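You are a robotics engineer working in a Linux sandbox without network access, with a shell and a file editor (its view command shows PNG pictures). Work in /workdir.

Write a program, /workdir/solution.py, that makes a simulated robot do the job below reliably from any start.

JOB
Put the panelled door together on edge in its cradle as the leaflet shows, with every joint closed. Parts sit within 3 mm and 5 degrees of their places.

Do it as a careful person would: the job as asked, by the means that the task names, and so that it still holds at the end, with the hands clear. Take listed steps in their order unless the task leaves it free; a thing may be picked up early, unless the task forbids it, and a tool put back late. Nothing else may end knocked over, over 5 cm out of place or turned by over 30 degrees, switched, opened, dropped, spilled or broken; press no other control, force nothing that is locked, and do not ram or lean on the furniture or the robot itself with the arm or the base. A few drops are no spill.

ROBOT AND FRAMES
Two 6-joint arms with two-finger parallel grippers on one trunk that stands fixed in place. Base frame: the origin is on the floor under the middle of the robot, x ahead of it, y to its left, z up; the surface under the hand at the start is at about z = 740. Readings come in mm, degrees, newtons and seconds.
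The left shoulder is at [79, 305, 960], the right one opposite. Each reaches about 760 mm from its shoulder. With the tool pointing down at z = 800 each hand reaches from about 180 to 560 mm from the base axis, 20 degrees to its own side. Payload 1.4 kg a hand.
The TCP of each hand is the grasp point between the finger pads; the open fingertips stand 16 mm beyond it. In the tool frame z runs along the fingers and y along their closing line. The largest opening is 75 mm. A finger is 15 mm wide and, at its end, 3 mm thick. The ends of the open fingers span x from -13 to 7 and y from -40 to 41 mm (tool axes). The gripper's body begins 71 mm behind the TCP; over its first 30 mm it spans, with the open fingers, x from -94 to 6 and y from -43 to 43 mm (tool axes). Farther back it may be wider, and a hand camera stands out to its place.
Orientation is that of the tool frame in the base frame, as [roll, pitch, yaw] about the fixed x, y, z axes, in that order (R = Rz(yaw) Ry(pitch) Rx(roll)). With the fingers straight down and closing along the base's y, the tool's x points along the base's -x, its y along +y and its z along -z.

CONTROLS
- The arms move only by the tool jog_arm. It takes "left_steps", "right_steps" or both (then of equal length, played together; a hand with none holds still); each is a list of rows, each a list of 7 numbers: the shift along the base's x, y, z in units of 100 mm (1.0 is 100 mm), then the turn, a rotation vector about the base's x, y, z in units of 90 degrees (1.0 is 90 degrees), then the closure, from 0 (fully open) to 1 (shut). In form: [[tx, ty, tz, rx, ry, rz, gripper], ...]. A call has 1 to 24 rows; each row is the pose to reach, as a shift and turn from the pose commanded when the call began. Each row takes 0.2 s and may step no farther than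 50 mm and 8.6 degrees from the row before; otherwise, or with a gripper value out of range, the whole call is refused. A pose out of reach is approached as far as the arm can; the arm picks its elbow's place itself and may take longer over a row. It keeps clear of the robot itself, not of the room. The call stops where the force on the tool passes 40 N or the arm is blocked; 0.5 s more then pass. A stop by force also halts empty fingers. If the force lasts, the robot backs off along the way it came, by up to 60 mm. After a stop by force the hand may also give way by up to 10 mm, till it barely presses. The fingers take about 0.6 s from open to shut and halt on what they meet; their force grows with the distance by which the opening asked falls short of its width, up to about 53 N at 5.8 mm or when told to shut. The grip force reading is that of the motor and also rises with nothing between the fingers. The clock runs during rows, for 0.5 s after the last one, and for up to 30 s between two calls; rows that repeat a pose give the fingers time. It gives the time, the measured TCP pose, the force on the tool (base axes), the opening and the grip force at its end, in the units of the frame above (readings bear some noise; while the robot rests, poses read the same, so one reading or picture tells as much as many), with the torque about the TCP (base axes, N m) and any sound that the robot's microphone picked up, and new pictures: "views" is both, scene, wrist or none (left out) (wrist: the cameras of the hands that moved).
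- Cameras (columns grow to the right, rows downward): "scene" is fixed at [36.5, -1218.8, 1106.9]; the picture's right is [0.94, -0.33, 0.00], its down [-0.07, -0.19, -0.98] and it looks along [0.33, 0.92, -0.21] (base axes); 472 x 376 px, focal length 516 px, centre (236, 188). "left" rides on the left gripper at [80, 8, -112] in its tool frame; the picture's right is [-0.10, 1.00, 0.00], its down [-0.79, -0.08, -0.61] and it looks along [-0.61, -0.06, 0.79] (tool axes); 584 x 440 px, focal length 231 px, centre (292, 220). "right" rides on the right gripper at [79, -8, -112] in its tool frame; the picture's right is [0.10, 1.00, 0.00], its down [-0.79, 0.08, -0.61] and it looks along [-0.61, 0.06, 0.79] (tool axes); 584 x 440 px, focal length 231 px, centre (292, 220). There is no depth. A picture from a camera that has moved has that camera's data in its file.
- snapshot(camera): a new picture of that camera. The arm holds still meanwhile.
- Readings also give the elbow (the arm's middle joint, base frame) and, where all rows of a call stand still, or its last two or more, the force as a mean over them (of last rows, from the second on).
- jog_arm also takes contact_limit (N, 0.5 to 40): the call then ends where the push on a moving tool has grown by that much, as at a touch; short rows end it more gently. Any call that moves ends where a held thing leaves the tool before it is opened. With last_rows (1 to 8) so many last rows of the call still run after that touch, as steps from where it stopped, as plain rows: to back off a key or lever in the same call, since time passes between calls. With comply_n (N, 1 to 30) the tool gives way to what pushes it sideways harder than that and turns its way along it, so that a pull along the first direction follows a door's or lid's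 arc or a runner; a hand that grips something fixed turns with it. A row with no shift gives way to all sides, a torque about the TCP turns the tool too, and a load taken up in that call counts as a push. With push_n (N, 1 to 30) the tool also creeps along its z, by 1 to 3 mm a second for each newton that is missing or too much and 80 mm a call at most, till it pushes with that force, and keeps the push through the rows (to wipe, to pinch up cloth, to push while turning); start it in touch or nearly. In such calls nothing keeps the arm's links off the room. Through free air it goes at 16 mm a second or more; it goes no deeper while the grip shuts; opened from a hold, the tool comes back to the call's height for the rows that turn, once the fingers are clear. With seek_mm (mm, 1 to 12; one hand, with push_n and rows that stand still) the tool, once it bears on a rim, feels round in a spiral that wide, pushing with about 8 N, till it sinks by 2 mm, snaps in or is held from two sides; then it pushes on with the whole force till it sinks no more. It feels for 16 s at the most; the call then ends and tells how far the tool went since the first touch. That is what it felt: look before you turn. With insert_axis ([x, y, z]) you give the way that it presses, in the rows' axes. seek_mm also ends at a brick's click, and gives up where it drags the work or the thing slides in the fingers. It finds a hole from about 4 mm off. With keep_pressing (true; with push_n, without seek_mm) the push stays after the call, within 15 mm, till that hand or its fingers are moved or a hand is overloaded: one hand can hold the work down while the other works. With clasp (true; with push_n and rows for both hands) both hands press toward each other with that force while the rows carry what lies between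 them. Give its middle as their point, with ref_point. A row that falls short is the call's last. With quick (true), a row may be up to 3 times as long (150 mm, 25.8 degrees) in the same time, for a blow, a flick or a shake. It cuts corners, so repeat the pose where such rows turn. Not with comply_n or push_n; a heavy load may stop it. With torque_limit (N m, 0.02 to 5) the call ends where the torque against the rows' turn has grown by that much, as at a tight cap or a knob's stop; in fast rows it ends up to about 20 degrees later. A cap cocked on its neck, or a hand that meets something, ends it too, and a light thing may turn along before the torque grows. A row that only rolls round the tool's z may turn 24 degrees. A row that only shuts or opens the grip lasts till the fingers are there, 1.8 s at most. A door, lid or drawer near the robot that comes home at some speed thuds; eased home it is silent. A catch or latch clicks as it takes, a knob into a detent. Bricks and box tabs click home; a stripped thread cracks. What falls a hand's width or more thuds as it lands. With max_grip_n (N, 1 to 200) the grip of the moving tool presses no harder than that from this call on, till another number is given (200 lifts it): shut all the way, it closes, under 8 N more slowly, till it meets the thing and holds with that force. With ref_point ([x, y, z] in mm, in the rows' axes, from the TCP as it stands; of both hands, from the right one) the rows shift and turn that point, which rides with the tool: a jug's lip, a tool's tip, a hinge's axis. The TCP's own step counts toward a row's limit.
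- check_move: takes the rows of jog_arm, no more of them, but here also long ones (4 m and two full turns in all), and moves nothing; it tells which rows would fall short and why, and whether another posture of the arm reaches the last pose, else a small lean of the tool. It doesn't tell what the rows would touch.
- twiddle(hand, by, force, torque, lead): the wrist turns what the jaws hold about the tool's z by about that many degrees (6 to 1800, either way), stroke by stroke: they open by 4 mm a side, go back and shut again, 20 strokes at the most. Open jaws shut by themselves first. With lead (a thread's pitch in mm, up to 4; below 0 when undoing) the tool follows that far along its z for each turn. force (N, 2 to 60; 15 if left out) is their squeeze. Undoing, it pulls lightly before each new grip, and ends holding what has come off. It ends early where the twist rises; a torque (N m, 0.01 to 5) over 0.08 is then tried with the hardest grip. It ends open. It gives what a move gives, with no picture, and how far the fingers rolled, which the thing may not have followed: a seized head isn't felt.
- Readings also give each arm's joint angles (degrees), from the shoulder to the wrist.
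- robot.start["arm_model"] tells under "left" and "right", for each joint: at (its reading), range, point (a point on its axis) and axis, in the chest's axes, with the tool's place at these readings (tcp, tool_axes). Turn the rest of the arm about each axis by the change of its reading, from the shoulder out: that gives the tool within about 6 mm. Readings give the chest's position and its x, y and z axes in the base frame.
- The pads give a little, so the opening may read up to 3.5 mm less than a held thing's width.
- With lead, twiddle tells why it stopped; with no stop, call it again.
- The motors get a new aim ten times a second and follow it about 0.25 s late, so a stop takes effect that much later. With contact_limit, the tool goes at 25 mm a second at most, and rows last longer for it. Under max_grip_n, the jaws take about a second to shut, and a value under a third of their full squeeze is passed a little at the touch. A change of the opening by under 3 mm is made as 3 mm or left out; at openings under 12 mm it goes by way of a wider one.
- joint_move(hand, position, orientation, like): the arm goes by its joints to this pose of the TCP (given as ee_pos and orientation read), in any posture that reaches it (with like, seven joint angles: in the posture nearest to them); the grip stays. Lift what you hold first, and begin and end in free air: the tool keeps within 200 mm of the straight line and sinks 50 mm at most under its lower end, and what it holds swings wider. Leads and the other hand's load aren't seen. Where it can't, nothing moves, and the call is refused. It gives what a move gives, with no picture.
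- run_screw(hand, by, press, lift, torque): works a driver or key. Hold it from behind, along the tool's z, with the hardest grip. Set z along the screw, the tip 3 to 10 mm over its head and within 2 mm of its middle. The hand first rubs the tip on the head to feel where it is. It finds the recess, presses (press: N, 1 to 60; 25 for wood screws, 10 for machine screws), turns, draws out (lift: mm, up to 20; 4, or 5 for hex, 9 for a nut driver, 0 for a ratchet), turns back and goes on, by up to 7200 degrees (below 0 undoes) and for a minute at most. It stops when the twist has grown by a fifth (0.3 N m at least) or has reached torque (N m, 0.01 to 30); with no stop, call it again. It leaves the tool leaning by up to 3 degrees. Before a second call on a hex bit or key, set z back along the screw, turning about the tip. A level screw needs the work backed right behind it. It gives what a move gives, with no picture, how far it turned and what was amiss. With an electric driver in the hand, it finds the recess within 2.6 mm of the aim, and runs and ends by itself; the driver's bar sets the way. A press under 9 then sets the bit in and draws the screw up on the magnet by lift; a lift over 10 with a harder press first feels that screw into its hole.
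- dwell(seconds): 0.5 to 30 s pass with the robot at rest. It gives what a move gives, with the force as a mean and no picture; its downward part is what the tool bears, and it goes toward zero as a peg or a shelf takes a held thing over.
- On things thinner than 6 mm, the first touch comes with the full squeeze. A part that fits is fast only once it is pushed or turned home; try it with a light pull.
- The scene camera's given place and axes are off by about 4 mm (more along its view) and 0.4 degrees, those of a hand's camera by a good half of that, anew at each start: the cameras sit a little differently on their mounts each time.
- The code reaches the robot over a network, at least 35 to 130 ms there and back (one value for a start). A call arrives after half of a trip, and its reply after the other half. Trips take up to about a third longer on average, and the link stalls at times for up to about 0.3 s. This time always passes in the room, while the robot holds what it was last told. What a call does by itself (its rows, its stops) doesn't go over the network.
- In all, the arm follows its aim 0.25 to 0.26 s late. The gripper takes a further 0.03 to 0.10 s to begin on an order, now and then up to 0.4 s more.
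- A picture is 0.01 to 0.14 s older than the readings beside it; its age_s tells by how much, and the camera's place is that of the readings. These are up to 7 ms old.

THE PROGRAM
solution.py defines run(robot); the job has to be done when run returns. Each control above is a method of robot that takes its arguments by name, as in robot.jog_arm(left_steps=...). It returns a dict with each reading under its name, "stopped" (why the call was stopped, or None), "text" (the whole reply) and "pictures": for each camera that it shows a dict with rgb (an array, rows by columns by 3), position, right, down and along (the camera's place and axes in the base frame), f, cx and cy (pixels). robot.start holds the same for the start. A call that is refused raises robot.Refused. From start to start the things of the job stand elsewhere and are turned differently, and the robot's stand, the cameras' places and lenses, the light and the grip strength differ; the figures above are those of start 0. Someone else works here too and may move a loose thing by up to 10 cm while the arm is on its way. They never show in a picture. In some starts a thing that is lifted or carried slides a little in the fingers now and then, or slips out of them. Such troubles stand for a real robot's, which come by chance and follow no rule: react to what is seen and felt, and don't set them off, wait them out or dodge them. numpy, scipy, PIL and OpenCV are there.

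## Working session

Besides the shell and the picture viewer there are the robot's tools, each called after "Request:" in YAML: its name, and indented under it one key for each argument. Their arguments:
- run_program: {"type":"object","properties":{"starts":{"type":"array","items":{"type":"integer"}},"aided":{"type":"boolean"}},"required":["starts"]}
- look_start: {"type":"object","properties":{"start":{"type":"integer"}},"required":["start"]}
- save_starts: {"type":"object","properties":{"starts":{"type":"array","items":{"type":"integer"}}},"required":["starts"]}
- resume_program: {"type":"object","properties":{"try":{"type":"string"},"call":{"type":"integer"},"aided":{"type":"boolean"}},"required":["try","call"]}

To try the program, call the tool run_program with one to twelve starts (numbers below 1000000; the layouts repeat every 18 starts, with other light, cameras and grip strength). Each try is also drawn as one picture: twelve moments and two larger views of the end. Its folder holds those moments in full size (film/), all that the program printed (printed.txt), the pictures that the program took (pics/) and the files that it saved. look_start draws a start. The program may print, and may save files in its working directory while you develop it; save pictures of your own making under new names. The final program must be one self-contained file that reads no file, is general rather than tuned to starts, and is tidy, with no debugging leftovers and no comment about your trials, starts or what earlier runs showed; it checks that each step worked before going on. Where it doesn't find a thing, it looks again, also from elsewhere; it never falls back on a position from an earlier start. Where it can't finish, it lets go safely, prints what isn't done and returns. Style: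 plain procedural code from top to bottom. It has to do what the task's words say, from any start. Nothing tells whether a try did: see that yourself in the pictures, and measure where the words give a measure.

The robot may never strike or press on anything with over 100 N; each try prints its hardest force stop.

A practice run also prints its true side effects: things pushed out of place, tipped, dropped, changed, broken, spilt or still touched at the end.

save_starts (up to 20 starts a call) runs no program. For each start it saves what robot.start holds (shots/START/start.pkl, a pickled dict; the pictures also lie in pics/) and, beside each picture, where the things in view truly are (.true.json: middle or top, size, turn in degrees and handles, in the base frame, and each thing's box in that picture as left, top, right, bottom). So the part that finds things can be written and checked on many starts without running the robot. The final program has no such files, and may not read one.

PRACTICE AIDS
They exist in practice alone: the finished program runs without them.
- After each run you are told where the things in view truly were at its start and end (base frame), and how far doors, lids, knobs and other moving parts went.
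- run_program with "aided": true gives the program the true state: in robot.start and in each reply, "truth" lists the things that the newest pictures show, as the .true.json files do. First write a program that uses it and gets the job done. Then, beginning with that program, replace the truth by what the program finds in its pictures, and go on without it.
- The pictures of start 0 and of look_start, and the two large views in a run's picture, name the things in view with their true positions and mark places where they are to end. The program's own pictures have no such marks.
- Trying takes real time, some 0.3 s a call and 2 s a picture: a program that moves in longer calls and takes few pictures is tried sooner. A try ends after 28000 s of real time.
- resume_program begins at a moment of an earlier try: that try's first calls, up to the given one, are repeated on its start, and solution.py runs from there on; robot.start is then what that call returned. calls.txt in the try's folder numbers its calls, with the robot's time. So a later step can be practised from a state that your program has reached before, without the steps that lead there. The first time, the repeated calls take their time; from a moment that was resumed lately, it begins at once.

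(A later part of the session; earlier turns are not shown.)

```bash
cd /workdir; cat src/e_find.py
```

```text
# ---------------------------------------------------------------- finding things, and following them

CELL = 3.0
GRID = np.stack(np.meshgrid(np.arange(120, 840, CELL), np.arange(-600, 760, CELL), [TABLE]), -1)[:, :, 0]
POOR_FIT = {"cradle": 0.4, "bottom stile": 0.36, "top stile": 0.36, "rail": 0.28, "muntin": 0.28, "panel": 0.22,
            "holder": 0.3, "leaflet": 0.15}
SHAPES = {  # stuff, height, width, length, yaws, least score, least quality, the things that have this footprint
    "cradle": ("wood", 12, 80, 340, range(-24, 25, 4), 0.45, 0.56, ("cradle",)),
    "stile": ("wood", 35, 20, 280, range(0, 180, 3), 0.62, 0.58, STILES),
    "holder": ("wood", 24, 96, 130, range(-90, 90, 6), 0.6, 0.5, ("holder",)),
    "stick": ("wood", 19, 34, 172, range(0, 180, 5), 0.65, 0.33, STICKS),
    "leaflet": ("paper", 40, 40, 420, range(-28, 29, 4), 0.45, 0.4, ("leaflet",)),
}
SURVEY = ((245, 430, 12, 5), (310, 330, 0, 30), (340, 130, -10, 42), (260, 150, -10, 6))


def blank_view(S, hand):
    arm = S.arms[hand]
    return {**arm.lens, "hand": hand, "mask": gripper_mask(hand, arm.width, arm.lens["shape"]), "fellow": arm_bodies(S, OTHER[hand])}


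def take_view(S, hand):
    """A new picture, with the arm's posture at that moment."""
    picture = S.robot.snapshot(camera=hand)["pictures"][hand]
    note_posture(S, hand, ik(hand, camera_pose(picture) @ inv(S.arms[hand].mount)))
    rgb = np.asarray(picture["rgb"], np.float32)
    return {**blank_view(S, hand), "rgb": rgb, "light": (rgb / 255) ** GAMMA}


def stuff_maps(S, view):
    """How much each pixel looks like wood and like paper, judged against the green table top."""
    rgb = cv2.GaussianBlur(view["rgb"], (0, 0), 0.6)
    redness = (rgb[..., 0] - rgb[..., 1]) / (rgb.sum(-1) + 30)
    X = apply(inv(camera_state(S, view)[0]), GRID[40:-40:3, 35:-40:3])
    values, seen = sample(view, np.dstack([redness, rgb]), X)
    values = values[seen] if seen.sum() > 30 else np.dstack([redness, rgb]).reshape(-1, 4)
    red, _, _, blue = np.median(values[values[:, 0] <= np.percentile(values[:, 0], 55)], 0)
    wood = np.clip((redness - red) / max(-red, 0.03) / 0.35 - 1.6, 0, 1)
    paper = np.clip(rgb[..., 2] / blue / 0.25 - 5, 0, 1) * np.clip((rgb[..., 2] / (rgb[..., 0] + 1) - 0.66) / 0.08, 0, 1)
    paper = cv2.morphologyEx(paper * wood, cv2.MORPH_CLOSE, np.ones((9, 9), np.uint8))
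    return {"wood": wood.astype(np.float32), "paper": paper.astype(np.float32)}


def footprints(S, view, stuff, height):
    """For each cell of the table, whether that stuff shows over it both low and high; a half where it is hidden."""
    if stuff not in view:
        view.update(stuff_maps(S, view))
    C = camera_state(S, view)[0]
    X = apply(inv(C), GRID + np.multiply.outer((1, height), EZ)[:, None, None])
    values, seen = sample(view, view[stuff], X)
    seen &= (GRID[..., 0] - STAND[1]) * (C[2, 3] - STAND[5]) > (STAND[1] - C[0, 3]) * (STAND[5] - TABLE)
    cells = np.where(seen & (np.abs(X[..., :2]).max(-1) < 1.5 * X[..., 2]), values, np.float32(0.5)).min(0)
    for name in [name for name, thing in S.things.items() if not thing.hand and name not in S.missing | {"leaflet"}]:
        model = MODELS[KINDS[name]]
        corners = np.stack(np.meshgrid(*zip(model["low"][0] - 3, model["high"][0] + 3)), -1).reshape(-1, 3)
        outline = (apply(where(S, name), corners) - GRID[0, 0])[:, :2] / CELL
        cv2.fillConvexPoly(cells, cv2.convexHull(np.round(outline).astype(np.int32)), 0)
    return cells


def rectangles(cells, width, length, yaws, shaded):
    """Poses on the table, best first, where a rectangle (width along x) is filled and its margins are free.

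    With shaded, one long side may be filled too, since the thing hides the table there."""
    w, h = round(width / CELL), round(length / CELL)
    middle, found = np.array(cells.shape[1::-1]) / 2, []
    for yaw in yaws:
        R = rot(yaw * EZ)[:2, :2]
        size = (np.abs(R.T) @ middle * 2).astype(int) + (w, h)
        sums = cv2.integral(cv2.warpAffine(cells, np.c_[R, middle - R @ size / 2], tuple(size.tolist()), borderValue=0.5,
                                           flags=cv2.INTER_LINEAR | cv2.WARP_INVERSE_MAP), sdepth=cv2.CV_32F)

        def mean(x0, x1, y0, y1):
            a, b, c, d = (sums[y + 5:y - h - 6, x + 5:x - w - 6] for y in (y0, y1) for x in (x0, x1))
            return (a + d - b - c) / ((x1 - x0) * (y1 - y0))

        sides, ends = (mean(-5, -1, 0, h), mean(w + 1, w + 5, 0, h)), (mean(0, w, -5, -1), mean(0, w, h + 1, h + 5))
        score = mean(0, w, 0, h) - (np.minimum(*sides) * 0.7 if shaded else sum(sides) * 0.45) - 0.35 * sum(ends)
        peaks = np.argwhere((score > 0.42) & (score == cv2.dilate(score, np.ones((9, 9), np.uint8))))[:20]
        found += [(score[i, j], yaw, GRID[0, 0, :2] + CELL * (middle + R @ ((j + 4.5 + w / 2, i + 4.5 + h / 2) - size / 2)))
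                  for i, j in peaks]
    kept = []
    for score, yaw, place in sorted(found, key=lambda f: -f[0]):
        if all(np.any(np.abs(apply(inv(T), (*place, TABLE))[:2]) > (width / 2 + 10, length / 2)) for _, T in kept):
            kept.append((score, pose(rot(yaw * EZ), (*place, TABLE))))
    return kept[:4]


def groove_shade(S, view, name, face):
    """How much darker the middle line of a part's narrow face is than its flanks; NaN if the view doesn't tell."""
    model, C = MODELS[KINDS[name]], camera_state(S, view)[0]
    half, T = model["high"][0], inv(C) @ where(S, name)
    along = np.cross(EX, face)
    X = apply(T, face * half + np.linspace(-0.9, 0.9, 30)[:, None] * along * half + np.array([0, -6.6, 6.6])[:, None, None] * EX)
    values, seen = sample(view, view["light"], X)
    uv = project(view, X)
    step = uv[0, -1] - uv[0, 0]
    apart = np.abs((uv[1] - uv[2]) @ (step[1], -step[0])) / np.linalg.norm(step)
    clear = cast(scene_from(S, view, C), X[0] / X[0, :, 2:])[0] > X[0, :, 2] - 1
    use = seen.all(0) & clear & (apart > 3.2)
    if use.sum() < 8:
        return np.nan
    shade = np.log(values[:, use].sum(-1) + 0.01)
    return np.median(np.minimum(shade[1], shade[2]) - shade[0])


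def guess(S, view, places):
    """Fits things that a view shows near these poses. Gives the quality of the fit, and the state with them in it."""
    trial = fork(S)
    trial.things = {name: thing for name, thing in S.things.items() if name not in S.missing}
    (first, T), *others = places.items()
    C, rows = camera_state(S, view)
    centre, ray = pose(None, T[:3, 3]), T[:3, 3] - C[:3, 3]
    rows = adjoint(inv(centre)) @ rows
    rows[:3] -= np.outer(ray / ray[2], rows[2])
    rows[3:5] = 0
    define(trial, first, T, (5, 5, 0.15, 0.1, 0.1, 3), adjoint(centre) @ rows)
    for name, T in others:
        define(trial, name, T, (0.7, 0.7, 0.2, 0.4, 0.4, 0.4), thing_state(trial, first)[1])
    trial.x, trial.P, seen = fit(trial, view, list(places), 20)
    count = sum(n for n, _ in seen.values())
    return sum(n * quality for n, quality in seen.values()) / (count + 6), trial


def layouts(S, shape, name, T):
    """Poses of the things that make a footprint at T, turned as little as may be from how they were."""
    rest = {"stile": pose(None, 18 * EZ), "leaflet": pose(rot(30 * EY), -20 * EX),
            "stick": pose(rot(90 * EX) @ rot(90 * EZ), 10 * EZ)}.get(shape, pose())
    if name in S.things and (T @ rest)[:3, 1] @ where(S, name)[:3, 1] < 0:
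        T = T @ pose(rot(180 * EZ))
    standing = {panel: T @ slot for panel, slot in SLOTS.items() if panel in S.in_holder}
    return {name: T @ rest, **(standing if shape == "holder" else {})}


def discover(S, view):
    """Searches a picture for the things that are missing. Doubtful finds are kept as hints."""
    for shape, (stuff, height, width, length, yaws, least_score, least_quality, names) in SHAPES.items():
        if not (S.missing - S.fallen) & set(names):
            continue
        for score, T in rectangles(footprints(S, view, stuff, height), width, length, yaws, shape in ("holder", "leaflet")):
            wanted = {KINDS[name]: name for name in names[::-1] if name in S.missing - S.fallen}
            found = [(*guess(S, view, layouts(S, shape, name, T)), name) for name in wanted.values()]
            for quality, trial, name in sorted(found, key=lambda f: -f[0]):
                upright = name not in STILES or (groove_shade(trial, view, name, EZ) - 0.25) * (1 if name == STILES[0] else -1) > 0
                if upright and score > least_score - S.lenience and quality > least_quality - S.lenience / 2:
                    S.things, S.x, S.P = {**S.things, **trial.things}, trial.x, trial.P
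                    S.missing, S.unsure = S.missing - set(trial.things), S.unsure | ({name} & set(STICKS))
                    S.left_end = max(S.left_end, corners(S, name)[:, 1].max() + 80 * (name != "leaflet"))
                    S.front = min(S.front, corners(S, name)[:, 0].min())
                    break
                if quality > least_quality - 0.1:
                    S.hints.append((score + quality - least_quality, set(names), corners(trial, name)))


def refit(S, view, name, moves, sigma):
    """Tries a thing at other places, moved in its own axes, and keeps one that fits the picture clearly better."""
    least = max(view["seen"].get(name, (0, 0))[1], POOR_FIT[KINDS[name]] + 0.06) + 0.06
    found = []
    for M in moves:
        trial = fork(S)
        trial.things[name] = SimpleNamespace(T=S.things[name].T @ M, hand=S.things[name].hand)
        loosen(trial, name, sigma, where(trial, name))
        trial.x, trial.P, seen = fit(trial, view, [name], 20)
        count, quality = seen.get(name, (0, 0))
        found.append((count * (quality - least), (count, quality), trial))
    gain, seen, trial = max(found, key=lambda f: f[0])
    if gain > 2:
        S.things, S.x, S.P, view["seen"][name] = trial.things, trial.x, trial.P, seen
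        view["lost"].pop(name, None)


def check_grip(S, view, name):
    """Finds a held part anew if it has slid in the fingers. A panel doesn't show that edge on, or deep in its grooves."""
    G, eye = grip_of(S, name), (inv(where(S, name)) @ camera_state(S, view)[0])[:3, 3]
    if name in PANELS and (abs(eye[0]) < 0.4 * np.linalg.norm(eye) or np.all(np.abs(offset(S, name, foot_of(name))) < (6, 8, 100))):
        return
    closing, along = np.abs(G[:3, 1]).round(), EY if name in STILES else EZ
    shifts = [s * along for s in (-24, -12, 0, 12, 24)] + [s * np.cross(closing, along) for s in (-10, 10)]
    turns = [turned(pose(), angle * closing, G[:3, 3]) for angle in (-25, -16, -8, 8, 16, 25)]
    refit(S, view, name, [*pose(None, np.array(shifts)), *turns], np.r_[4 - 3.8 * closing, 0.3 + 3 * closing])


def stand_panels(S):
    """Takes the panels to stand in their slots, where they may lean a little."""
    for panel in sorted(S.in_holder - S.missing):
        T, rows = thing_state(S, "holder")
        define(S, panel, T @ SLOTS[panel], (0.3, 0.5, 0.2, 0.1, 0.9, 0.2), rows, frame=T @ shifted(SLOTS[panel], -70 * EZ))


def follow(S, view):
    """Fits the known things to a view, but for those that aren't where they should be. Tells how well that went."""
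    view["seen"], view["lost"] = {}, {}
    for _ in range(3):
        names = [name for name in S.things if name not in {*S.missing, *view["lost"], "leaflet"}]
        x, P, seen = fit(S, view, names) if names else (S.x, S.P, {})
        lost = {name: count for name, (count, quality) in seen.items() if count > 14 and quality < POOR_FIT[KINDS[name]]}
        view["lost"].update(lost)
        if not lost:
            S.x, S.P, view["seen"] = x, P, seen
            break
    return sum(count * (quality - 0.2) for count, quality in view["seen"].values())


def look(S, hand):
    """Takes a picture, fits the known things to it and searches it for the missing ones.

    The view tells how well each thing was seen, and which were not where they should be."""
    view = take_view(S, hand)
    for name, thing in S.things.items():
        if thing.hand:
            loosen(S, name, (0.4, 0.05, 0.4, 0.15, 0.5, 0.15), hand_pose(S, thing.hand))
        elif name != "cradle" and name not in S.done:
            loosen(S, name, (0.15, 0.15, 0.03, 0.02, 0.02, 0.05))
    stand_panels(S)
    trial, anew = fork(S), dict(view)
    merit = follow(S, view)
    if "cradle" in view["lost"] or len(view["lost"]) > 1:
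        trial.P[ARM_AT[hand], ARM_AT[hand]] += (0.3 * ARM_SIGMA) ** 2
        if follow(trial, anew) > 1.2 * merit + 15 and len(anew["lost"]) < len(view["lost"]):
            S.x, S.P, view = trial.x, trial.P, anew
    if not S.done and ("cradle" in view["lost"] or view["seen"].get("cradle", (0, 1))[1] < 0.75):
        refit(S, view, "cradle", pose(None, np.outer((-28, -14, -6, 6, 14, 28), EY)), (1, 3, 0.1, 0.1, 0.1, 0.4))
    for name in {arm.holds for arm in S.arms.values()} - {None}:
        if name in view["lost"] or view["seen"].get(name, (0, 1))[1] < POOR_FIT[KINDS[name]] + 0.25:
            check_grip(S, view, name)
    for name in {*SEATS, "holder"} - S.in_holder:
        if view["lost"].get(name, 0) > 30 and name not in S.done and not S.things[name].hand:
            S.missing = S.missing | {name} | (S.in_holder if name == "holder" else set())
    discover(S, view)
    stand_panels(S)
    return view


def park(S, hand):
    """Takes a hand aside, if there is a way. After a stop its commanded pose is only roughly known, and is set anew there."""
    arm, q = S.arms[hand], solve(S, hand, tool((235, SIDE[hand] * 490, 1020), SIDE[hand] * 48, 15))
    with suppress(NoWay):
        if np.abs(q - arm.q).max() > 5:
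            travel(S, hand, q)
        if arm.adrift:
            T = fk(hand, arm.aim)
            angles = Rot.from_matrix(T[:3, :3]).as_euler("xyz", degrees=True)
            take_readings(S, S.robot.joint_move(hand=hand, position=T[:3, 3].tolist(), orientation=angles.tolist()))
            arm.adrift = False


def park_both(S):
    for hand in ("left", "right", "left"):
        park(S, hand)


def viewpoints(S, hand, points, near, far, faces=None, avoid=()):
    """Postures from which the hand's camera sees these points, best first, with their costs."""
    arm, rng, n = S.arms[hand], np.random.default_rng(S.looks), 12000
    S.looks += 1
    R = Rot.from_euler("ZYZ", rng.uniform((-130, 75, -100), (130, 180, 100), (n, 3)), degrees=True).as_matrix()
    ray = np.c_[rng.uniform((-0.7, -0.75), (0.7, -0.2), (n, 2)), np.ones(n)]
    distance, centre = rng.uniform(near, far, n), points.mean(0)
    T = pose(R, centre - (R @ apply(arm.mount, ray * (distance / np.linalg.norm(ray, axis=1))[:, None])[..., None])[..., 0])
    Q = solve(S, hand, T)
    good = (leeway(Q) > 7) & (T[:, 2, 3] > TABLE + 50)
    if not good.any():
        return []
    Q, C, distance = Q[good], T[good] @ arm.mount, distance[good]
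    view = blank_view(S, hand)
    X = apply(inv(C), points)
    seen = sample(view, np.zeros(view["mask"].shape, np.float32), X)[1] & (np.abs(X[..., :2]).max(-1) < X[..., 2])
    toward = (C[:, :3, 3] - centre) / distance[:, None]
    cost = distance / 70 + np.linalg.norm((Q - arm.q) * JOINT_WEIGHT, axis=1) / 70
    if faces is not None:
        cost += 8 * (1 - (toward @ faces.T).max(1))
    boxes, balls, found = obstacles(S, hand, extra=avoid), carried_balls(S, hand), []
    order = np.argsort(cost + 8 * (1 - seen.mean(1)))
    order = order[clearance(S, hand, Q[order], balls[balls[:, 3] > 20], boxes) > 24][:300]
    rooms = ((k, clearance(S, hand, Q[k], balls, boxes)[0]) for k in order)
    for k, room in islice(((k, room) for k, room in rooms if room > 24), 50):
        clear = cast(scene_from(S, view, C[k]), X[k] / X[k, :, 2:])[0] > X[k, :, 2] - 4
        found.append((cost[k] + 8 * (1 - np.mean(seen[k] & clear)) + max(45 - room, 0) / 25, hand, Q[k]))
    return sorted(found, key=lambda f: f[0])


def go_look(S, hands, points, near, far, faces=None, avoid=()):
    """Looks at the points with the hand that sees them best."""
    options = sorted((option for hand in hands for option in viewpoints(S, hand, points, near, far, faces, avoid)),
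                     key=lambda option: option[0])
    for _, hand, q in options[:4]:
        try:
            travel(S, hand, q)
        except NoWay:
            continue
        return look(S, hand)
    raise NoWay("there is no place to look from")


def corners(S, name):
    model = MODELS[KINDS[name]]
    return apply(where(S, name), np.stack(np.meshgrid(*zip(model["low"][0], model["high"][0])), -1).reshape(-1, 3))


def follow_hints(S):
    """Takes a closer look at what may have been missing things."""
    visited = []
    for _, names, points in sorted(S.hints, key=lambda hint: -hint[0]):
        taken = visited + [where(S, name)[:3, 3] for name in S.things if name not in S.missing]
        if S.missing & names and len(visited) < 6 and all(np.linalg.norm(points.mean(0) - p) > 50 for p in taken):
            visited.append(points.mean(0))
            with suppress(NoWay):
                go_look(S, HANDS, points, 240, 400, EZ[None])
    S.hints = []


def survey(S):
    """Looks over the table with both hands till all things are found, each time from elsewhere and less strictly."""
    for S.lenience, shift in ((0, 0), (0.05, 70), (0.1, -30)):
        park_both(S)
        shift += 7 * len(S.failures) % 25
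        for hand in HANDS:
            for x, y, yaw, tilt in SURVEY:
                T = tool((x + shift / 2, SIDE[hand] * (y + shift), 1015), SIDE[hand] * (yaw + shift / 4), tilt + abs(shift) / 8)
                with suppress(NoWay):
                    travel(S, hand, solve(S, hand, T))
                    look(S, hand)
            park(S, hand)
        follow_hints(S)
        if not S.missing:
            break
    S.missing, S.lenience = S.missing - {"leaflet"}, 0
    if S.missing:
        raise Trouble("I can't find the " + " and the ".join(sorted(S.missing)))


def find_missing(S):
    """Looks for the things that are missing, first around their last places."""
    for near in (0, 200, 280, 340, 0):
        for name in [name for name in KINDS if name in S.things]:
            if name in S.missing & S.fallen and not near:
                track_down(S, name)
            if name in S.missing - S.fallen - set(PANELS) and near:
                around = np.array([(x, y, 0) for x in (-70, 70) for y in (-70, 70)])
                points = (corners(S, name)[:, None] + around).reshape(-1, 3)
                with suppress(NoWay):
                    go_look(S, HANDS, np.maximum(points, (0, -np.inf, TABLE)), near, near + 120, EZ[None])
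        follow_hints(S)
        if near > 300:
            S.fallen = S.fallen | (S.missing & set(S.things) & set(SEATS) - S.in_holder)
    if S.missing:
        survey(S)


def inspect(S, name):
    """Looks at a lying part from the side to find its groove. Tells how much more it looks like a muntin than a rail."""
    model, face, over = (RAILS[0], -EY, FLIPS[1]) if name in STICKS else (name, EZ * BOTH[STILES.index(name)], FLIPS[2])
    for attempt in range(5):
        find_missing(S)
        side = where(S, name)[:3, :3] @ face
        view = go_look(S, HANDS, corners(S, name), 150, 260, 0.7 * np.array([EZ + side, EZ - side]))
        if name in view["lost"]:
            continue
        T, rows = thing_state(S, name)
        if (camera_state(S, view)[0][:3, 3] - T[:3, 3]) @ T[:3, :3] @ face < 0:
            T = T @ over
        bare = SimpleNamespace(**{**vars(S), "missing": S.missing | set(STICKS if name in STICKS else [name])})
        (grooved, trial), (plain, _) = (guess(bare, view, {model: T @ flip}) for flip in (pose(), over))
        as_muntin = guess(bare, view, {"muntin": T})[0] if name in STICKS else 0
        shade = groove_shade(trial, view, model, face)
        if max(as_muntin, grooved, plain) > 0.42 - attempt / 25 and np.isfinite(shade):
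            define(S, name, T @ over if shade < 0.2 else T, np.array([1, 1, 0, 0, 0, 0.3]) + 0.5 * (name in S.fallen), rows)
            return as_muntin - max(grooved, plain) + min(shade, 0.2)
    raise Trouble(f"I can't make out the {name}")


def swap(S, a, b):
    """Exchanges the names of two things."""
    order = np.arange(STATES)
    order[THING_AT[a]], order[THING_AT[b]] = THING_AT[b], THING_AT[a]
    S.x, S.P, S.things[a], S.things[b] = S.x[order], S.P[np.ix_(order, order)], S.things[b], S.things[a]
    S.missing, S.fallen = ({{a: b, b: a}.get(name, name) for name in names} for names in (S.missing, S.fallen))


def sort_sticks(S):
    """Finds what is missing. Of the sticks that are newly found, tells the muntin from the rails and how these lie."""
    find_missing(S)
    for _ in range(4):
        names, likeness = sorted(S.unsure), {}
        for name in names * (names != ["muntin"]):
            likeness[name] = inspect(S, name)
        if "muntin" in likeness:
            swap(S, max(likeness, key=likeness.get), "muntin")
        S.unsure = S.unsure - set(names)
        find_missing(S)
```

```bash
cd /workdir; cat src/e_lost.py src/f_grasp.py
```

```text
# ---------------------------------------------------------------- finding parts that may lie anyhow

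VOXEL = 5.0
SIDES = np.array([(-0.6, 0, 0.8), (0.1, 0.65, 0.75), (0.1, -0.65, 0.75), (0.3, 0, 0.95)])


def add_clues(S, view, name):
    """Marks a view's pixels: 1 where it shows the part's wood and no known thing explains that, -2 where it doesn't."""
    v, u = np.indices(view["mask"].shape)[:, ::2, ::2]
    view["scene"] = scene_from(S, view, view["camera"])
    depth, thing, _ = cast(view["scene"], np.c_[(np.c_[u.ravel(), v.ravel()] - view["centre"]) / view["f"], np.ones(u.size)])
    stuff = np.array([model["stuff"] for model, _ in view["scene"]] + [""])[thing]
    depth, table, pale = (cv2.resize(np.float32(a).reshape(u.shape), view["mask"].shape[::-1], interpolation=cv2.INTER_NEAREST)
                          for a in (np.minimum(depth, 3000), stuff == "table", np.isin(stuff, ("ash", "beech"))))

    def core(region, size):
        return cv2.erode(np.float32(region * ~view["mask"]), np.ones((size, size), np.uint8))

    bare = table * core(view["wood"] < 0.1, 3)
    top = cv2.fillConvexPoly(0 * table, cv2.convexHull(np.int32(np.argwhere(bare)[:, ::-1])), 1) if bare.any() else 0
    clues = core(table * top, 7) * view["wood"] - 2 * bare
    if name in PANELS and core(pale, 3).sum() > 200:
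        brown = np.log(cv2.GaussianBlur(view["rgb"], (0, 0), 1.2) + 3) @ (1, -1.4, 0.4)
        brown -= np.percentile(brown[core(pale, 3) > 0], 25)
        clues = np.minimum(clues + pale, brown > 0.12) - 2 * np.maximum(pale, table - bare) * core(brown < 0.08, 3)
    view["clues"] = np.dstack([clues, depth]).astype(np.float32)


def clues_at(views, points):
    """How much the views speak for something unknown at these points."""
    total = 0
    for view in views:
        X = apply(inv(view["camera"]), points)
        values, seen = sample(view, view["clues"], X)
        total += values[..., 0] * (seen & (values[..., 1] > X[..., 2] - 5))
    return total


def inner_points(kind):
    half = np.maximum(MODELS[kind]["high"][0] - 3, 0)
    return np.stack(np.meshgrid(*map(np.linspace, -half, half, np.ceil(half / 9).astype(int) + 1)), -1).reshape(-1, 3)


def even_steps(kind):
    """Shifts and turns that each move a part's corners by about a millimetre."""
    half = MODELS[kind]["high"][0]
    return np.r_[1, 1, 1, 50 / np.hypot(np.roll(half, 1), np.roll(half, 2))]


def rough_poses(views, kind, boxes, centre, radius):
    """Poses of a part, best first, that fill what the views leave unexplained around a place."""
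    rng, inner, low = np.random.default_rng(len(views)), inner_points(kind), np.r_[centre[:2] - radius, TABLE - 1.5 * VOXEL]
    grid = low + VOXEL * np.moveaxis(np.indices((int(2 * radius / VOXEL),) * 2 + (48,)), 0, -1)
    volume = clues_at(views, grid) - (grid[..., 2] - TABLE) / 300
    some = volume > -3
    volume[some] -= 5 * np.concatenate([box_distances(boxes, part).min(-1) < -2.6 for part in np.array_split(grid[some], 99)])

    def filled(T):
        cells = np.round((apply(T, inner) - low) / VOXEL).astype(int)
        return volume.ravel()[np.ravel_multi_index(np.moveaxis(cells, -1, 0), volume.shape, "clip")].mean(-1)

    weight = np.maximum(volume.ravel() + 0.3, 0.0) ** 3 + 1e-9
    places = grid.reshape(-1, 3)[rng.choice(volume.size, 30000, p=weight / weight.sum())]
    T = pose(Rot.random(len(places), random_state=len(views)).as_matrix(), places)
    T = T[np.argsort(-filled(T))[:600]]
    for step in np.geomspace(9, 1, 18):
        moves = step * even_steps(kind) * rng.normal(size=(8 * len(T), 6))
        moves[:len(T)] = 0
        T = T @ pose(Rot.from_rotvec(moves[:, 3:], degrees=True).as_matrix(), moves[:, :3]).reshape(8, -1, 4, 4)
        T = T[filled(T).argmax(0), np.arange(T.shape[1])]
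    return T[np.argsort(-filled(T))]


def distinct(kind, poses, apart, count):
    """The first poses of a part whose corners differ by so much."""
    points, kept = np.outer(BOTH, MODELS[kind]["high"][0]), []
    for T in poses:
        alike = apply(T @ np.array(SAME_LOOK[kind]), points)
        if len(kept) < count and all(np.abs(alike - apply(other, points)).max((1, 2)).min() > apart for other in kept):
            kept.append(T)
    return kept


def fit_views(views, kind, T, reach):
    """Fits a part near a pose to the edges in several views. Gives its pose and the quality of each edge point."""
    sigma, found = reach / 3.5 * even_steps(kind), []
    for view in views:
        seen = inv(view["camera"]) @ T
        edges = visible_edges(view, [(MODELS[kind], seen)] + view["scene"], [0], 7.0)
        if len(edges["uv"]):
            found.append((*edge_profiles(view, edges, reach), edge_jacobian(view, edges) @ adjoint(seen) * sigma))
    if not found:
        return T, np.zeros(0)
    change, _, quality = align(*(np.concatenate(a) for a in zip(*found)), np.zeros(6), reach ** 2 // 6, reach)
    return T @ twist(change * sigma), quality


def best_pose(S, views, name, centre, radius, guesses):
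    """The pose in which a part best explains the views while it rests on something, and the quality of that fit."""
    kind, known = KINDS[name], fork(S)
    known.things = {other: thing for other, thing in S.things.items() if other not in S.missing | {name}}
    boxes = as_boxes(bulk(S, known.things))
    for view in views:
        add_clues(known, view, name)
    poses = guesses + distinct(kind, rough_poses(views, kind, boxes, centre, radius), 8, 50)
    for reach, count in ((14, 16), (8, 4), (4, 1)):
        found = []
        for T in poses:
            T, quality = fit_views(views, kind, T, reach)
            astray = max(abs(gap(part_balls(name, T), pose(), boxes)) - 4, 0) + 99 * (box_distances(boxes, T[:3, 3]).min() < 1)
            merit = np.sum(quality - 0.22) + 12 * clues_at(views, apply(T, inner_points(kind))).mean() - 3 * astray
            found.append((merit, quality.sum() / (len(quality) + 20), T))
        found.sort(key=lambda f: -f[0])
        poses = distinct(kind, [T for _, _, T in found], 2, count)
        poses += [poses[0] @ flip for flip in FLIPS[1:]]
    return found[0][2], found[0][1]


def glances(S, points, near, far, sides):
    """Views of the points from these sides, as far as a hand gets there."""
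    views = []
    for side in sides:
        with suppress(NoWay):
            view = go_look(S, HANDS, points, near, far, side[None])
            views.append({**view, **stuff_maps(S, view), "camera": camera_state(S, view)[0]})
    return views


def track_down(S, name):
    """Looks for a part from several sides, first around its last place, then farther, and closely at what may be it."""
    centre, kind = np.r_[where(S, name)[:2, 3], TABLE + 10], KINDS[name]
    for radius in (230, 330, 450):
        zone = centre + 0.3 * radius * np.array([(x, y, 0) for x in range(-2, 3) for y in range(-2, 3)])
        views, found = glances(S, zone, radius, radius + 170, SIDES), []
        homes = [seat(S, name)] + ([where(S, "holder") @ SLOTS[name]] if name in PANELS else [])
        for closer in (SIDES[1:3], SIDES[::3], []) if views else ():
            T, quality = best_pose(S, views, name, centre, radius, homes + found)
            if found and np.linalg.norm((T - found[-1])[:3, 3]) < 8 and quality > POOR_FIT[kind] + 0.1:
                define(S, name, T, np.r_[1.5, 1.5, 1, 0.7 * even_steps(kind)[3:]], frame=T)
                S.missing, S.unsure = S.missing - {name}, S.unsure | ({name} - set(PANELS))
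                if name in PANELS and np.linalg.norm((T - homes[1])[:3, 3]) < 7:
                    S.in_holder, S.fallen = S.in_holder | {name}, S.fallen - {name}
                return
            found.append(T)
            views += glances(S, apply(T, inner_points(kind)[::3]), 170, 300, closer)


# ---------------------------------------------------------------- choosing grasps

FLIPS = [pose(rot(180 * axis)) for axis in (0 * EZ, EZ, EY, EX)]
SAME_LOOK = {"bottom stile": FLIPS[:2], "top stile": FLIPS[:2], "rail": FLIPS[::2], "muntin": FLIPS, "panel": FLIPS}
DEPTH = {"bottom stile": 22, "top stile": 18, "rail": 18, "muntin": 18, "panel": 144}
LEAN = {"bottom stile": 16}
HANDOVER_COST = 3.0
SEATS = {"bottom stile": pose(None, (0, 0, 30)), "first rail": pose(None, (0, 122, 117)),
         "second rail": FLIPS[1] @ pose(None, (0, 122, 117)), "muntin": pose(None, (0, 0, 117)),
         "first panel": pose(None, (0, 60, 117)), "second panel": pose(None, (0, -60, 117)),
         "top stile": pose(None, (0, 0, 204))}


def seat(S, name):
    return where(S, "cradle") @ SEATS[name]


def foot_of(name):
    """The middle of a part's lower end."""
    return MODELS[KINDS[name]]["low"].min(0) * EZ


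def backed(T, distance):
    return T @ pose(None, (0, 0, -distance))


def withdrawn(kind, T):
    """Where a hand goes that has let go of a part in the door."""
    return backed(T, 28) if kind in ("rail", "muntin") else shifted(backed(T, 15), 30 * EZ)


@cache
def grasp_list(kind):
    """Tool poses in a part's frame, and how little each is liked."""
    if kind == "panel":
        found = [(tool((0, y, z), yaw, tilt), abs(y) / 40 + abs(52 - z) / 30 + abs(tilt - 20) / 80)
                 for yaw in (90, -90) for tilt in range(-90, 101, 5) for y in range(-40, 41, 10) for z in (66, 52, 36, 15)]
    elif kind in ("rail", "muntin"):
        found = [(pose(rot(yaw * EZ)) @ tool((7 - np.dot((11, 16), rot(tilt * EZ)[:2, 0]), 0, z), 0, tilt),
                  abs(z + 15) / 30 + abs(tilt - 68) / 20)
                 for yaw in (0, 180) for tilt in range(45, 101, 5) for z in range(-45, 58, 14)]
    else:
        found = [(tool((0, y, z), yaw, tilt), abs(y) / 25 + abs(tilt) / 25 + z / 20)
                 for yaw in (90, -90) for tilt in range(-30, 81, 5) for y in range(-108, 109, 18) for z in (3, 10)]
    G, dislike = np.array([G for G, _ in found]), np.array([cost for _, cost in found])
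    fits = gap(hand_balls(GRIP_WIDTH[kind] + 12), G, as_boxes([(MODELS[kind], pose())])) > 3
    return G[fits], dislike[fits]


def awkward(S, hand, T):
    """A cost for each run of tool poses that grows near the joints' limits and the stand; infinite beyond the limits."""
    Q = solve(S, hand, T)
    room, apart = leeway(Q).min(-1), gap(hand_balls(0)[:15], fk(hand, Q), as_boxes([(blocks([STAND]), pose())])).min(-1)
    return np.where(room > 2, np.maximum(18 - room, 0) ** 2 / 50 + np.maximum(20 - apart, 0) / 2, np.inf)


def clumsy(S, hand, T):
    """A cost for each tool pose that grows as the arm nears a singular posture, where it follows badly."""
    J = jacobian(hand, solve(S, hand, T), T[:, :3, 3]) * np.repeat((0.0573, 0.1), 3)[:, None]
    return (np.maximum(0.032 - np.linalg.svd(J, compute_uv=False)[:, -1], 0) / 0.01) ** 2


def crowded(T, boxes):
    """An infinite cost for each tool pose where the gripper's bulk has no room."""
    balls = hand_balls(0)
    return np.where(gap(balls[balls[:, 3] > 5], T, boxes) > 2, 0, np.inf) if len(T) else 0


def shunned(S, name, hand, T):
    """A cost for each tool pose that is like one where this hand has failed with this part."""
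    return sum(3 * np.exp(-np.linalg.norm(turn_of(T @ inv(failed)), axis=-1) / 18 - np.linalg.norm((T - failed)[..., :3, 3], axis=-1) / 80)
               for part, failer, failed in S.failures if (part, failer) == (name, hand))


def pick_poses(T):
    return np.stack([T, backed(T, 22), backed(T, 45), shifted(T, 30 * EZ)], -3)


def all_grasps(kind):
    """The grasps under each flip of the part, and how little each is liked."""
    G, dislike = grasp_list(kind)
    return np.concatenate([flip @ G for flip in SAME_LOOK[kind]]), np.tile(dislike, len(SAME_LOOK[kind]))


@cache
def odd_grasps(kind):
    """Grasps that only serve to pick up a fallen bar: from any side, and shallow ones too."""
    G, dislike = all_grasps(kind)
    G, dislike = (G[::3], dislike[::3]) if kind in STILES else (G, dislike)
    rolls = pose(np.array([rot(angle * (EY if kind in STILES else EZ)) for angle in (0, 90, 180, 270)]))
    return (np.concatenate([roll @ backed(G, less) for less in (0, 7) for roll in rolls]),
            np.concatenate([dislike + less for less in (0, 7) for _ in rolls]))


def pick_grasps(S, name):
    lists = [all_grasps(KINDS[name])] + [odd_grasps(KINDS[name])] * (name in S.fallen - set(PANELS))
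    return map(np.concatenate, zip(*lists))


def opening_for(S, name, G):
    """How far the fingers open for these grasps; less for a fallen part, which may lie near to others."""
    return np.minimum(width_in(KINDS[name], G) + (12 if name in S.fallen and not S.things[name].hand else 18), 75)


def takings(S, name, hand, poses, opening):
    """The cost of each tool pose for picking a part up, and a test of whether the hand has room for it."""
    poses, boxes, opening = pick_poses(poses), obstacles(S), np.broadcast_to(opening, len(poses))

    @cache
    def has_room(k):
        return np.all(clearance(S, hand, solve(S, hand, poses[k, :3]), hand_balls(round(opening[k])), boxes) > (0.5, 3, 6))

    cost = awkward(S, hand, poses) + shunned(S, name, hand, poses[:, 0])
    cost[np.isfinite(cost)] += crowded(poses[np.isfinite(cost), 0], boxes)
    return cost, has_room


def puttings(S, name, hand, G):
    """The cost of each grasp at the part's seat, and how far over the seat each has to let go (None: no room at all)."""
    kind, goal = KINDS[name], seat(S, name)
    boxes, balls = obstacles(S, skip=name), hand_balls(GRIP_WIDTH[kind] + 10)
    ups = np.linspace(0, DEPTH[kind], 13 if kind == "panel" else 3)
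    highest = ups[5] if kind == "panel" else 0

    @cache
    def height(k):
        T = shifted(goal @ G[k], ups[:, None] * EZ)
        Q = solve(S, hand, np.array([*T, *withdrawn(kind, T)]))
        going, leaving = ((leeway(Q) > 2) & (clearance(S, hand, Q, balls, boxes) > 5)).reshape(2, -1)
        return next((up for n, up in enumerate(ups) if up <= highest and going[n:].all() and leaving[n]), None)

    entry = turned(shifted(goal, (DEPTH[kind] + 10) * EZ), -LEAN.get(kind, 0) * EY, apply(goal, foot_of(name)) + DEPTH[kind] * EZ)
    poses = np.stack([shifted(goal, highest * EZ) @ G, shifted(goal, (DEPTH[kind] + 6) * EZ) @ G, shifted(entry, 18 * EZ) @ G], 1)
    cost = awkward(S, hand, poses) + shunned(S, name, hand, goal @ G)
    some = np.isfinite(cost)
    cost[some] += clumsy(S, hand, poses[some, 1]) + crowded(poses[some, 0], boxes)
    return cost, height


def cheapest(cost, test, count):
    """Indices of the lowest costs that pass the test."""
    order = (np.unravel_index(k, cost.shape) for k in np.argsort(cost, None)[:min(500, np.isfinite(cost).sum())])
    return list(islice((index for index in order if test(*index)), count))


def stage(cost, hand, grasp, flip=pose(), height=0.0, place=None, then=None):
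    """A hand's hold on a part. Either the part is passed on at a place, or it is flipped and let go at a height."""
    return SimpleNamespace(cost=cost, hand=hand, grasp=grasp, flip=flip, height=height, place=place, then=then)


@cache
def meeting_places():
    points = np.random.default_rng(0).uniform((230, -120, 950), (470, 120, 1270), (5000, 3))
    return pose(Rot.random(len(points), random_state=0).as_matrix(), points)


def passes(S, name, gives, gets, count):
    """The best ways to pass a part on, from one of the first holds to one of the second."""
    if not gives or not gets:
        return []
    giver, getter, places, kind = gives[0].hand, gets[0].hand, meeting_places(), KINDS[name]
    gives = gives[::len(gives) // 60 + 1]

    def strained(hold):
        room = np.minimum(*(leeway(ik(hold.hand, places @ backed(hold.grasp, distance))) for distance in (0, 60)))
        cost = hold.cost + shunned(S, name, hold.hand, places @ hold.grasp)
        return cost + np.where(room > 9, np.maximum(32 - room, 0) ** 2 / 250, np.inf)

    exposed = (places[:, 2, 3] - 950) / 300 + np.maximum(S.front + 10 - places[:, 0, 3], 0) / 20
    giving = np.array([strained(give) + exposed for give in gives])
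    getting = np.array([strained(get) for get in gets])
    balls, boxes = hand_balls(GRIP_WIDTH[kind] + 18), obstacles(S, skip=name)
    bodies = [(gripper_body(min(width_in(kind, give.grasp) + 18, 75)), give.grasp) for give in gives]
    apart = np.array([gap(balls, np.array([get.grasp for get in gets]), as_boxes([body])) for body in bodies])
    place = np.array([(costs + getting).argmin(1) for costs in giving])
    cost = np.take_along_axis(giving, place, 1) + getting[np.arange(len(gets)), place]
    cost += HANDOVER_COST + np.where(apart > 6, np.maximum(22 - apart, 0) / 8, np.inf)

    def has_space(i, j):
        Q, R = (solve(S, hold.hand, np.array([backed(places[place[i, j]] @ hold.grasp, d) for d in (0, 30, 60)]))
                for hold in (gives[i], gets[j]))
        return (min(leeway(Q).min(), leeway(R).min()) > 5
                and clearance(S, giver, Q, np.vstack([balls, part_balls(name, inv(gives[i].grasp))]), boxes).min() > 30
                and clearance(S, getter, R, balls, boxes).min() > 30
                and clearance(S, getter, R, balls, as_boxes(arm_bodies(S, giver, Q[0])[1:])).min() > 30
                and clearance(S, giver, Q, balls, as_boxes(arm_bodies(S, getter, R[0])[1:])).min() > 30)

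    cost[cost > cost.min(1, keepdims=True) + (np.inf if count == 1 else 1e-6)] = np.inf
    return [stage(cost[i, j], giver, gives[i].grasp, place=places[place[i, j]], then=gets[j])
            for i, j in cheapest(cost, has_space, count)]


def plan_part(S, name):
    """The first hold of the best way to bring a part to its seat, in one hand or passed on once or twice."""
    kind, holder = KINDS[name], S.things[name].hand
    flips = SAME_LOOK[kind]
    G, dislike = grasp_list(kind)
    first, first_dislike = (grip_of(S, name)[None], np.zeros(1)) if holder else pick_grasps(S, name)
    plans, takes, puts, proper = [], {}, {}, width_in(kind, first[0]) == GRIP_WIDTH[kind]
    for hand in HANDS:
        put_cost, height = puttings(S, name, hand, G)
        puts[hand] = sorted((stage(put_cost[k] + dislike[k] + height(k) / 25, hand, flip @ G[k], flip, height(k))
                             for k, in cheapest(put_cost + dislike, lambda k: height(k) is not None, 60) for flip in flips),
                            key=lambda put: put.cost)[:100]
        if holder:
            takes[hand] = [stage(0.0, hand, first[0])] * (hand == holder)
            put_cost, height = puttings(S, name, hand, inv(np.array(flips)) @ first[0])
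            plans += [stage(put_cost[k] + height(k) / 25, hand, first[0], flips[k], height(k))
                      for k, in cheapest(put_cost, lambda k: hand == holder and proper and height(k) is not None, 4)]
            continue
        take_cost, has_room = takings(S, name, hand, where(S, name) @ first, opening_for(S, name, first))
        takes[hand] = [stage(take_cost[k] + first_dislike[k] / 4, hand, first[k]) for k, in cheapest(take_cost, has_room, 120)]
        cost = (take_cost + first_dislike)[:len(flips) * len(G)].reshape(len(flips), -1) + put_cost
        plans += [stage(cost[f, k] + height(k) / 25, hand, flips[f] @ G[k], flips[f], height(k))
                  for f, k in cheapest(cost, lambda f, k: height(k) is not None and has_room(f * len(G) + k), 12)]
    if min((plan.cost for plan in plans), default=np.inf) > HANDOVER_COST + 1:
        plans += [plan for hand in HANDS for plan in passes(S, name, takes[hand], puts[OTHER[hand]], 1)]
    if not plans:
        for hand in HANDS:
            middle = [stage(cost / 4, OTHER[hand], grasp) for grasp, cost in zip(*all_grasps(kind))]
            middle = [middle[k] for k in np.random.default_rng(0).permutation(len(middle))[:240]]
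            onward = [plan for k in range(0, 240, 48) for plan in passes(S, name, middle[k:k + 48], puts[hand] if takes[hand] else [], 12)]
            plans += passes(S, name, takes[hand], onward, 1)
    return min(plans, key=lambda plan: plan.cost, default=None)
```

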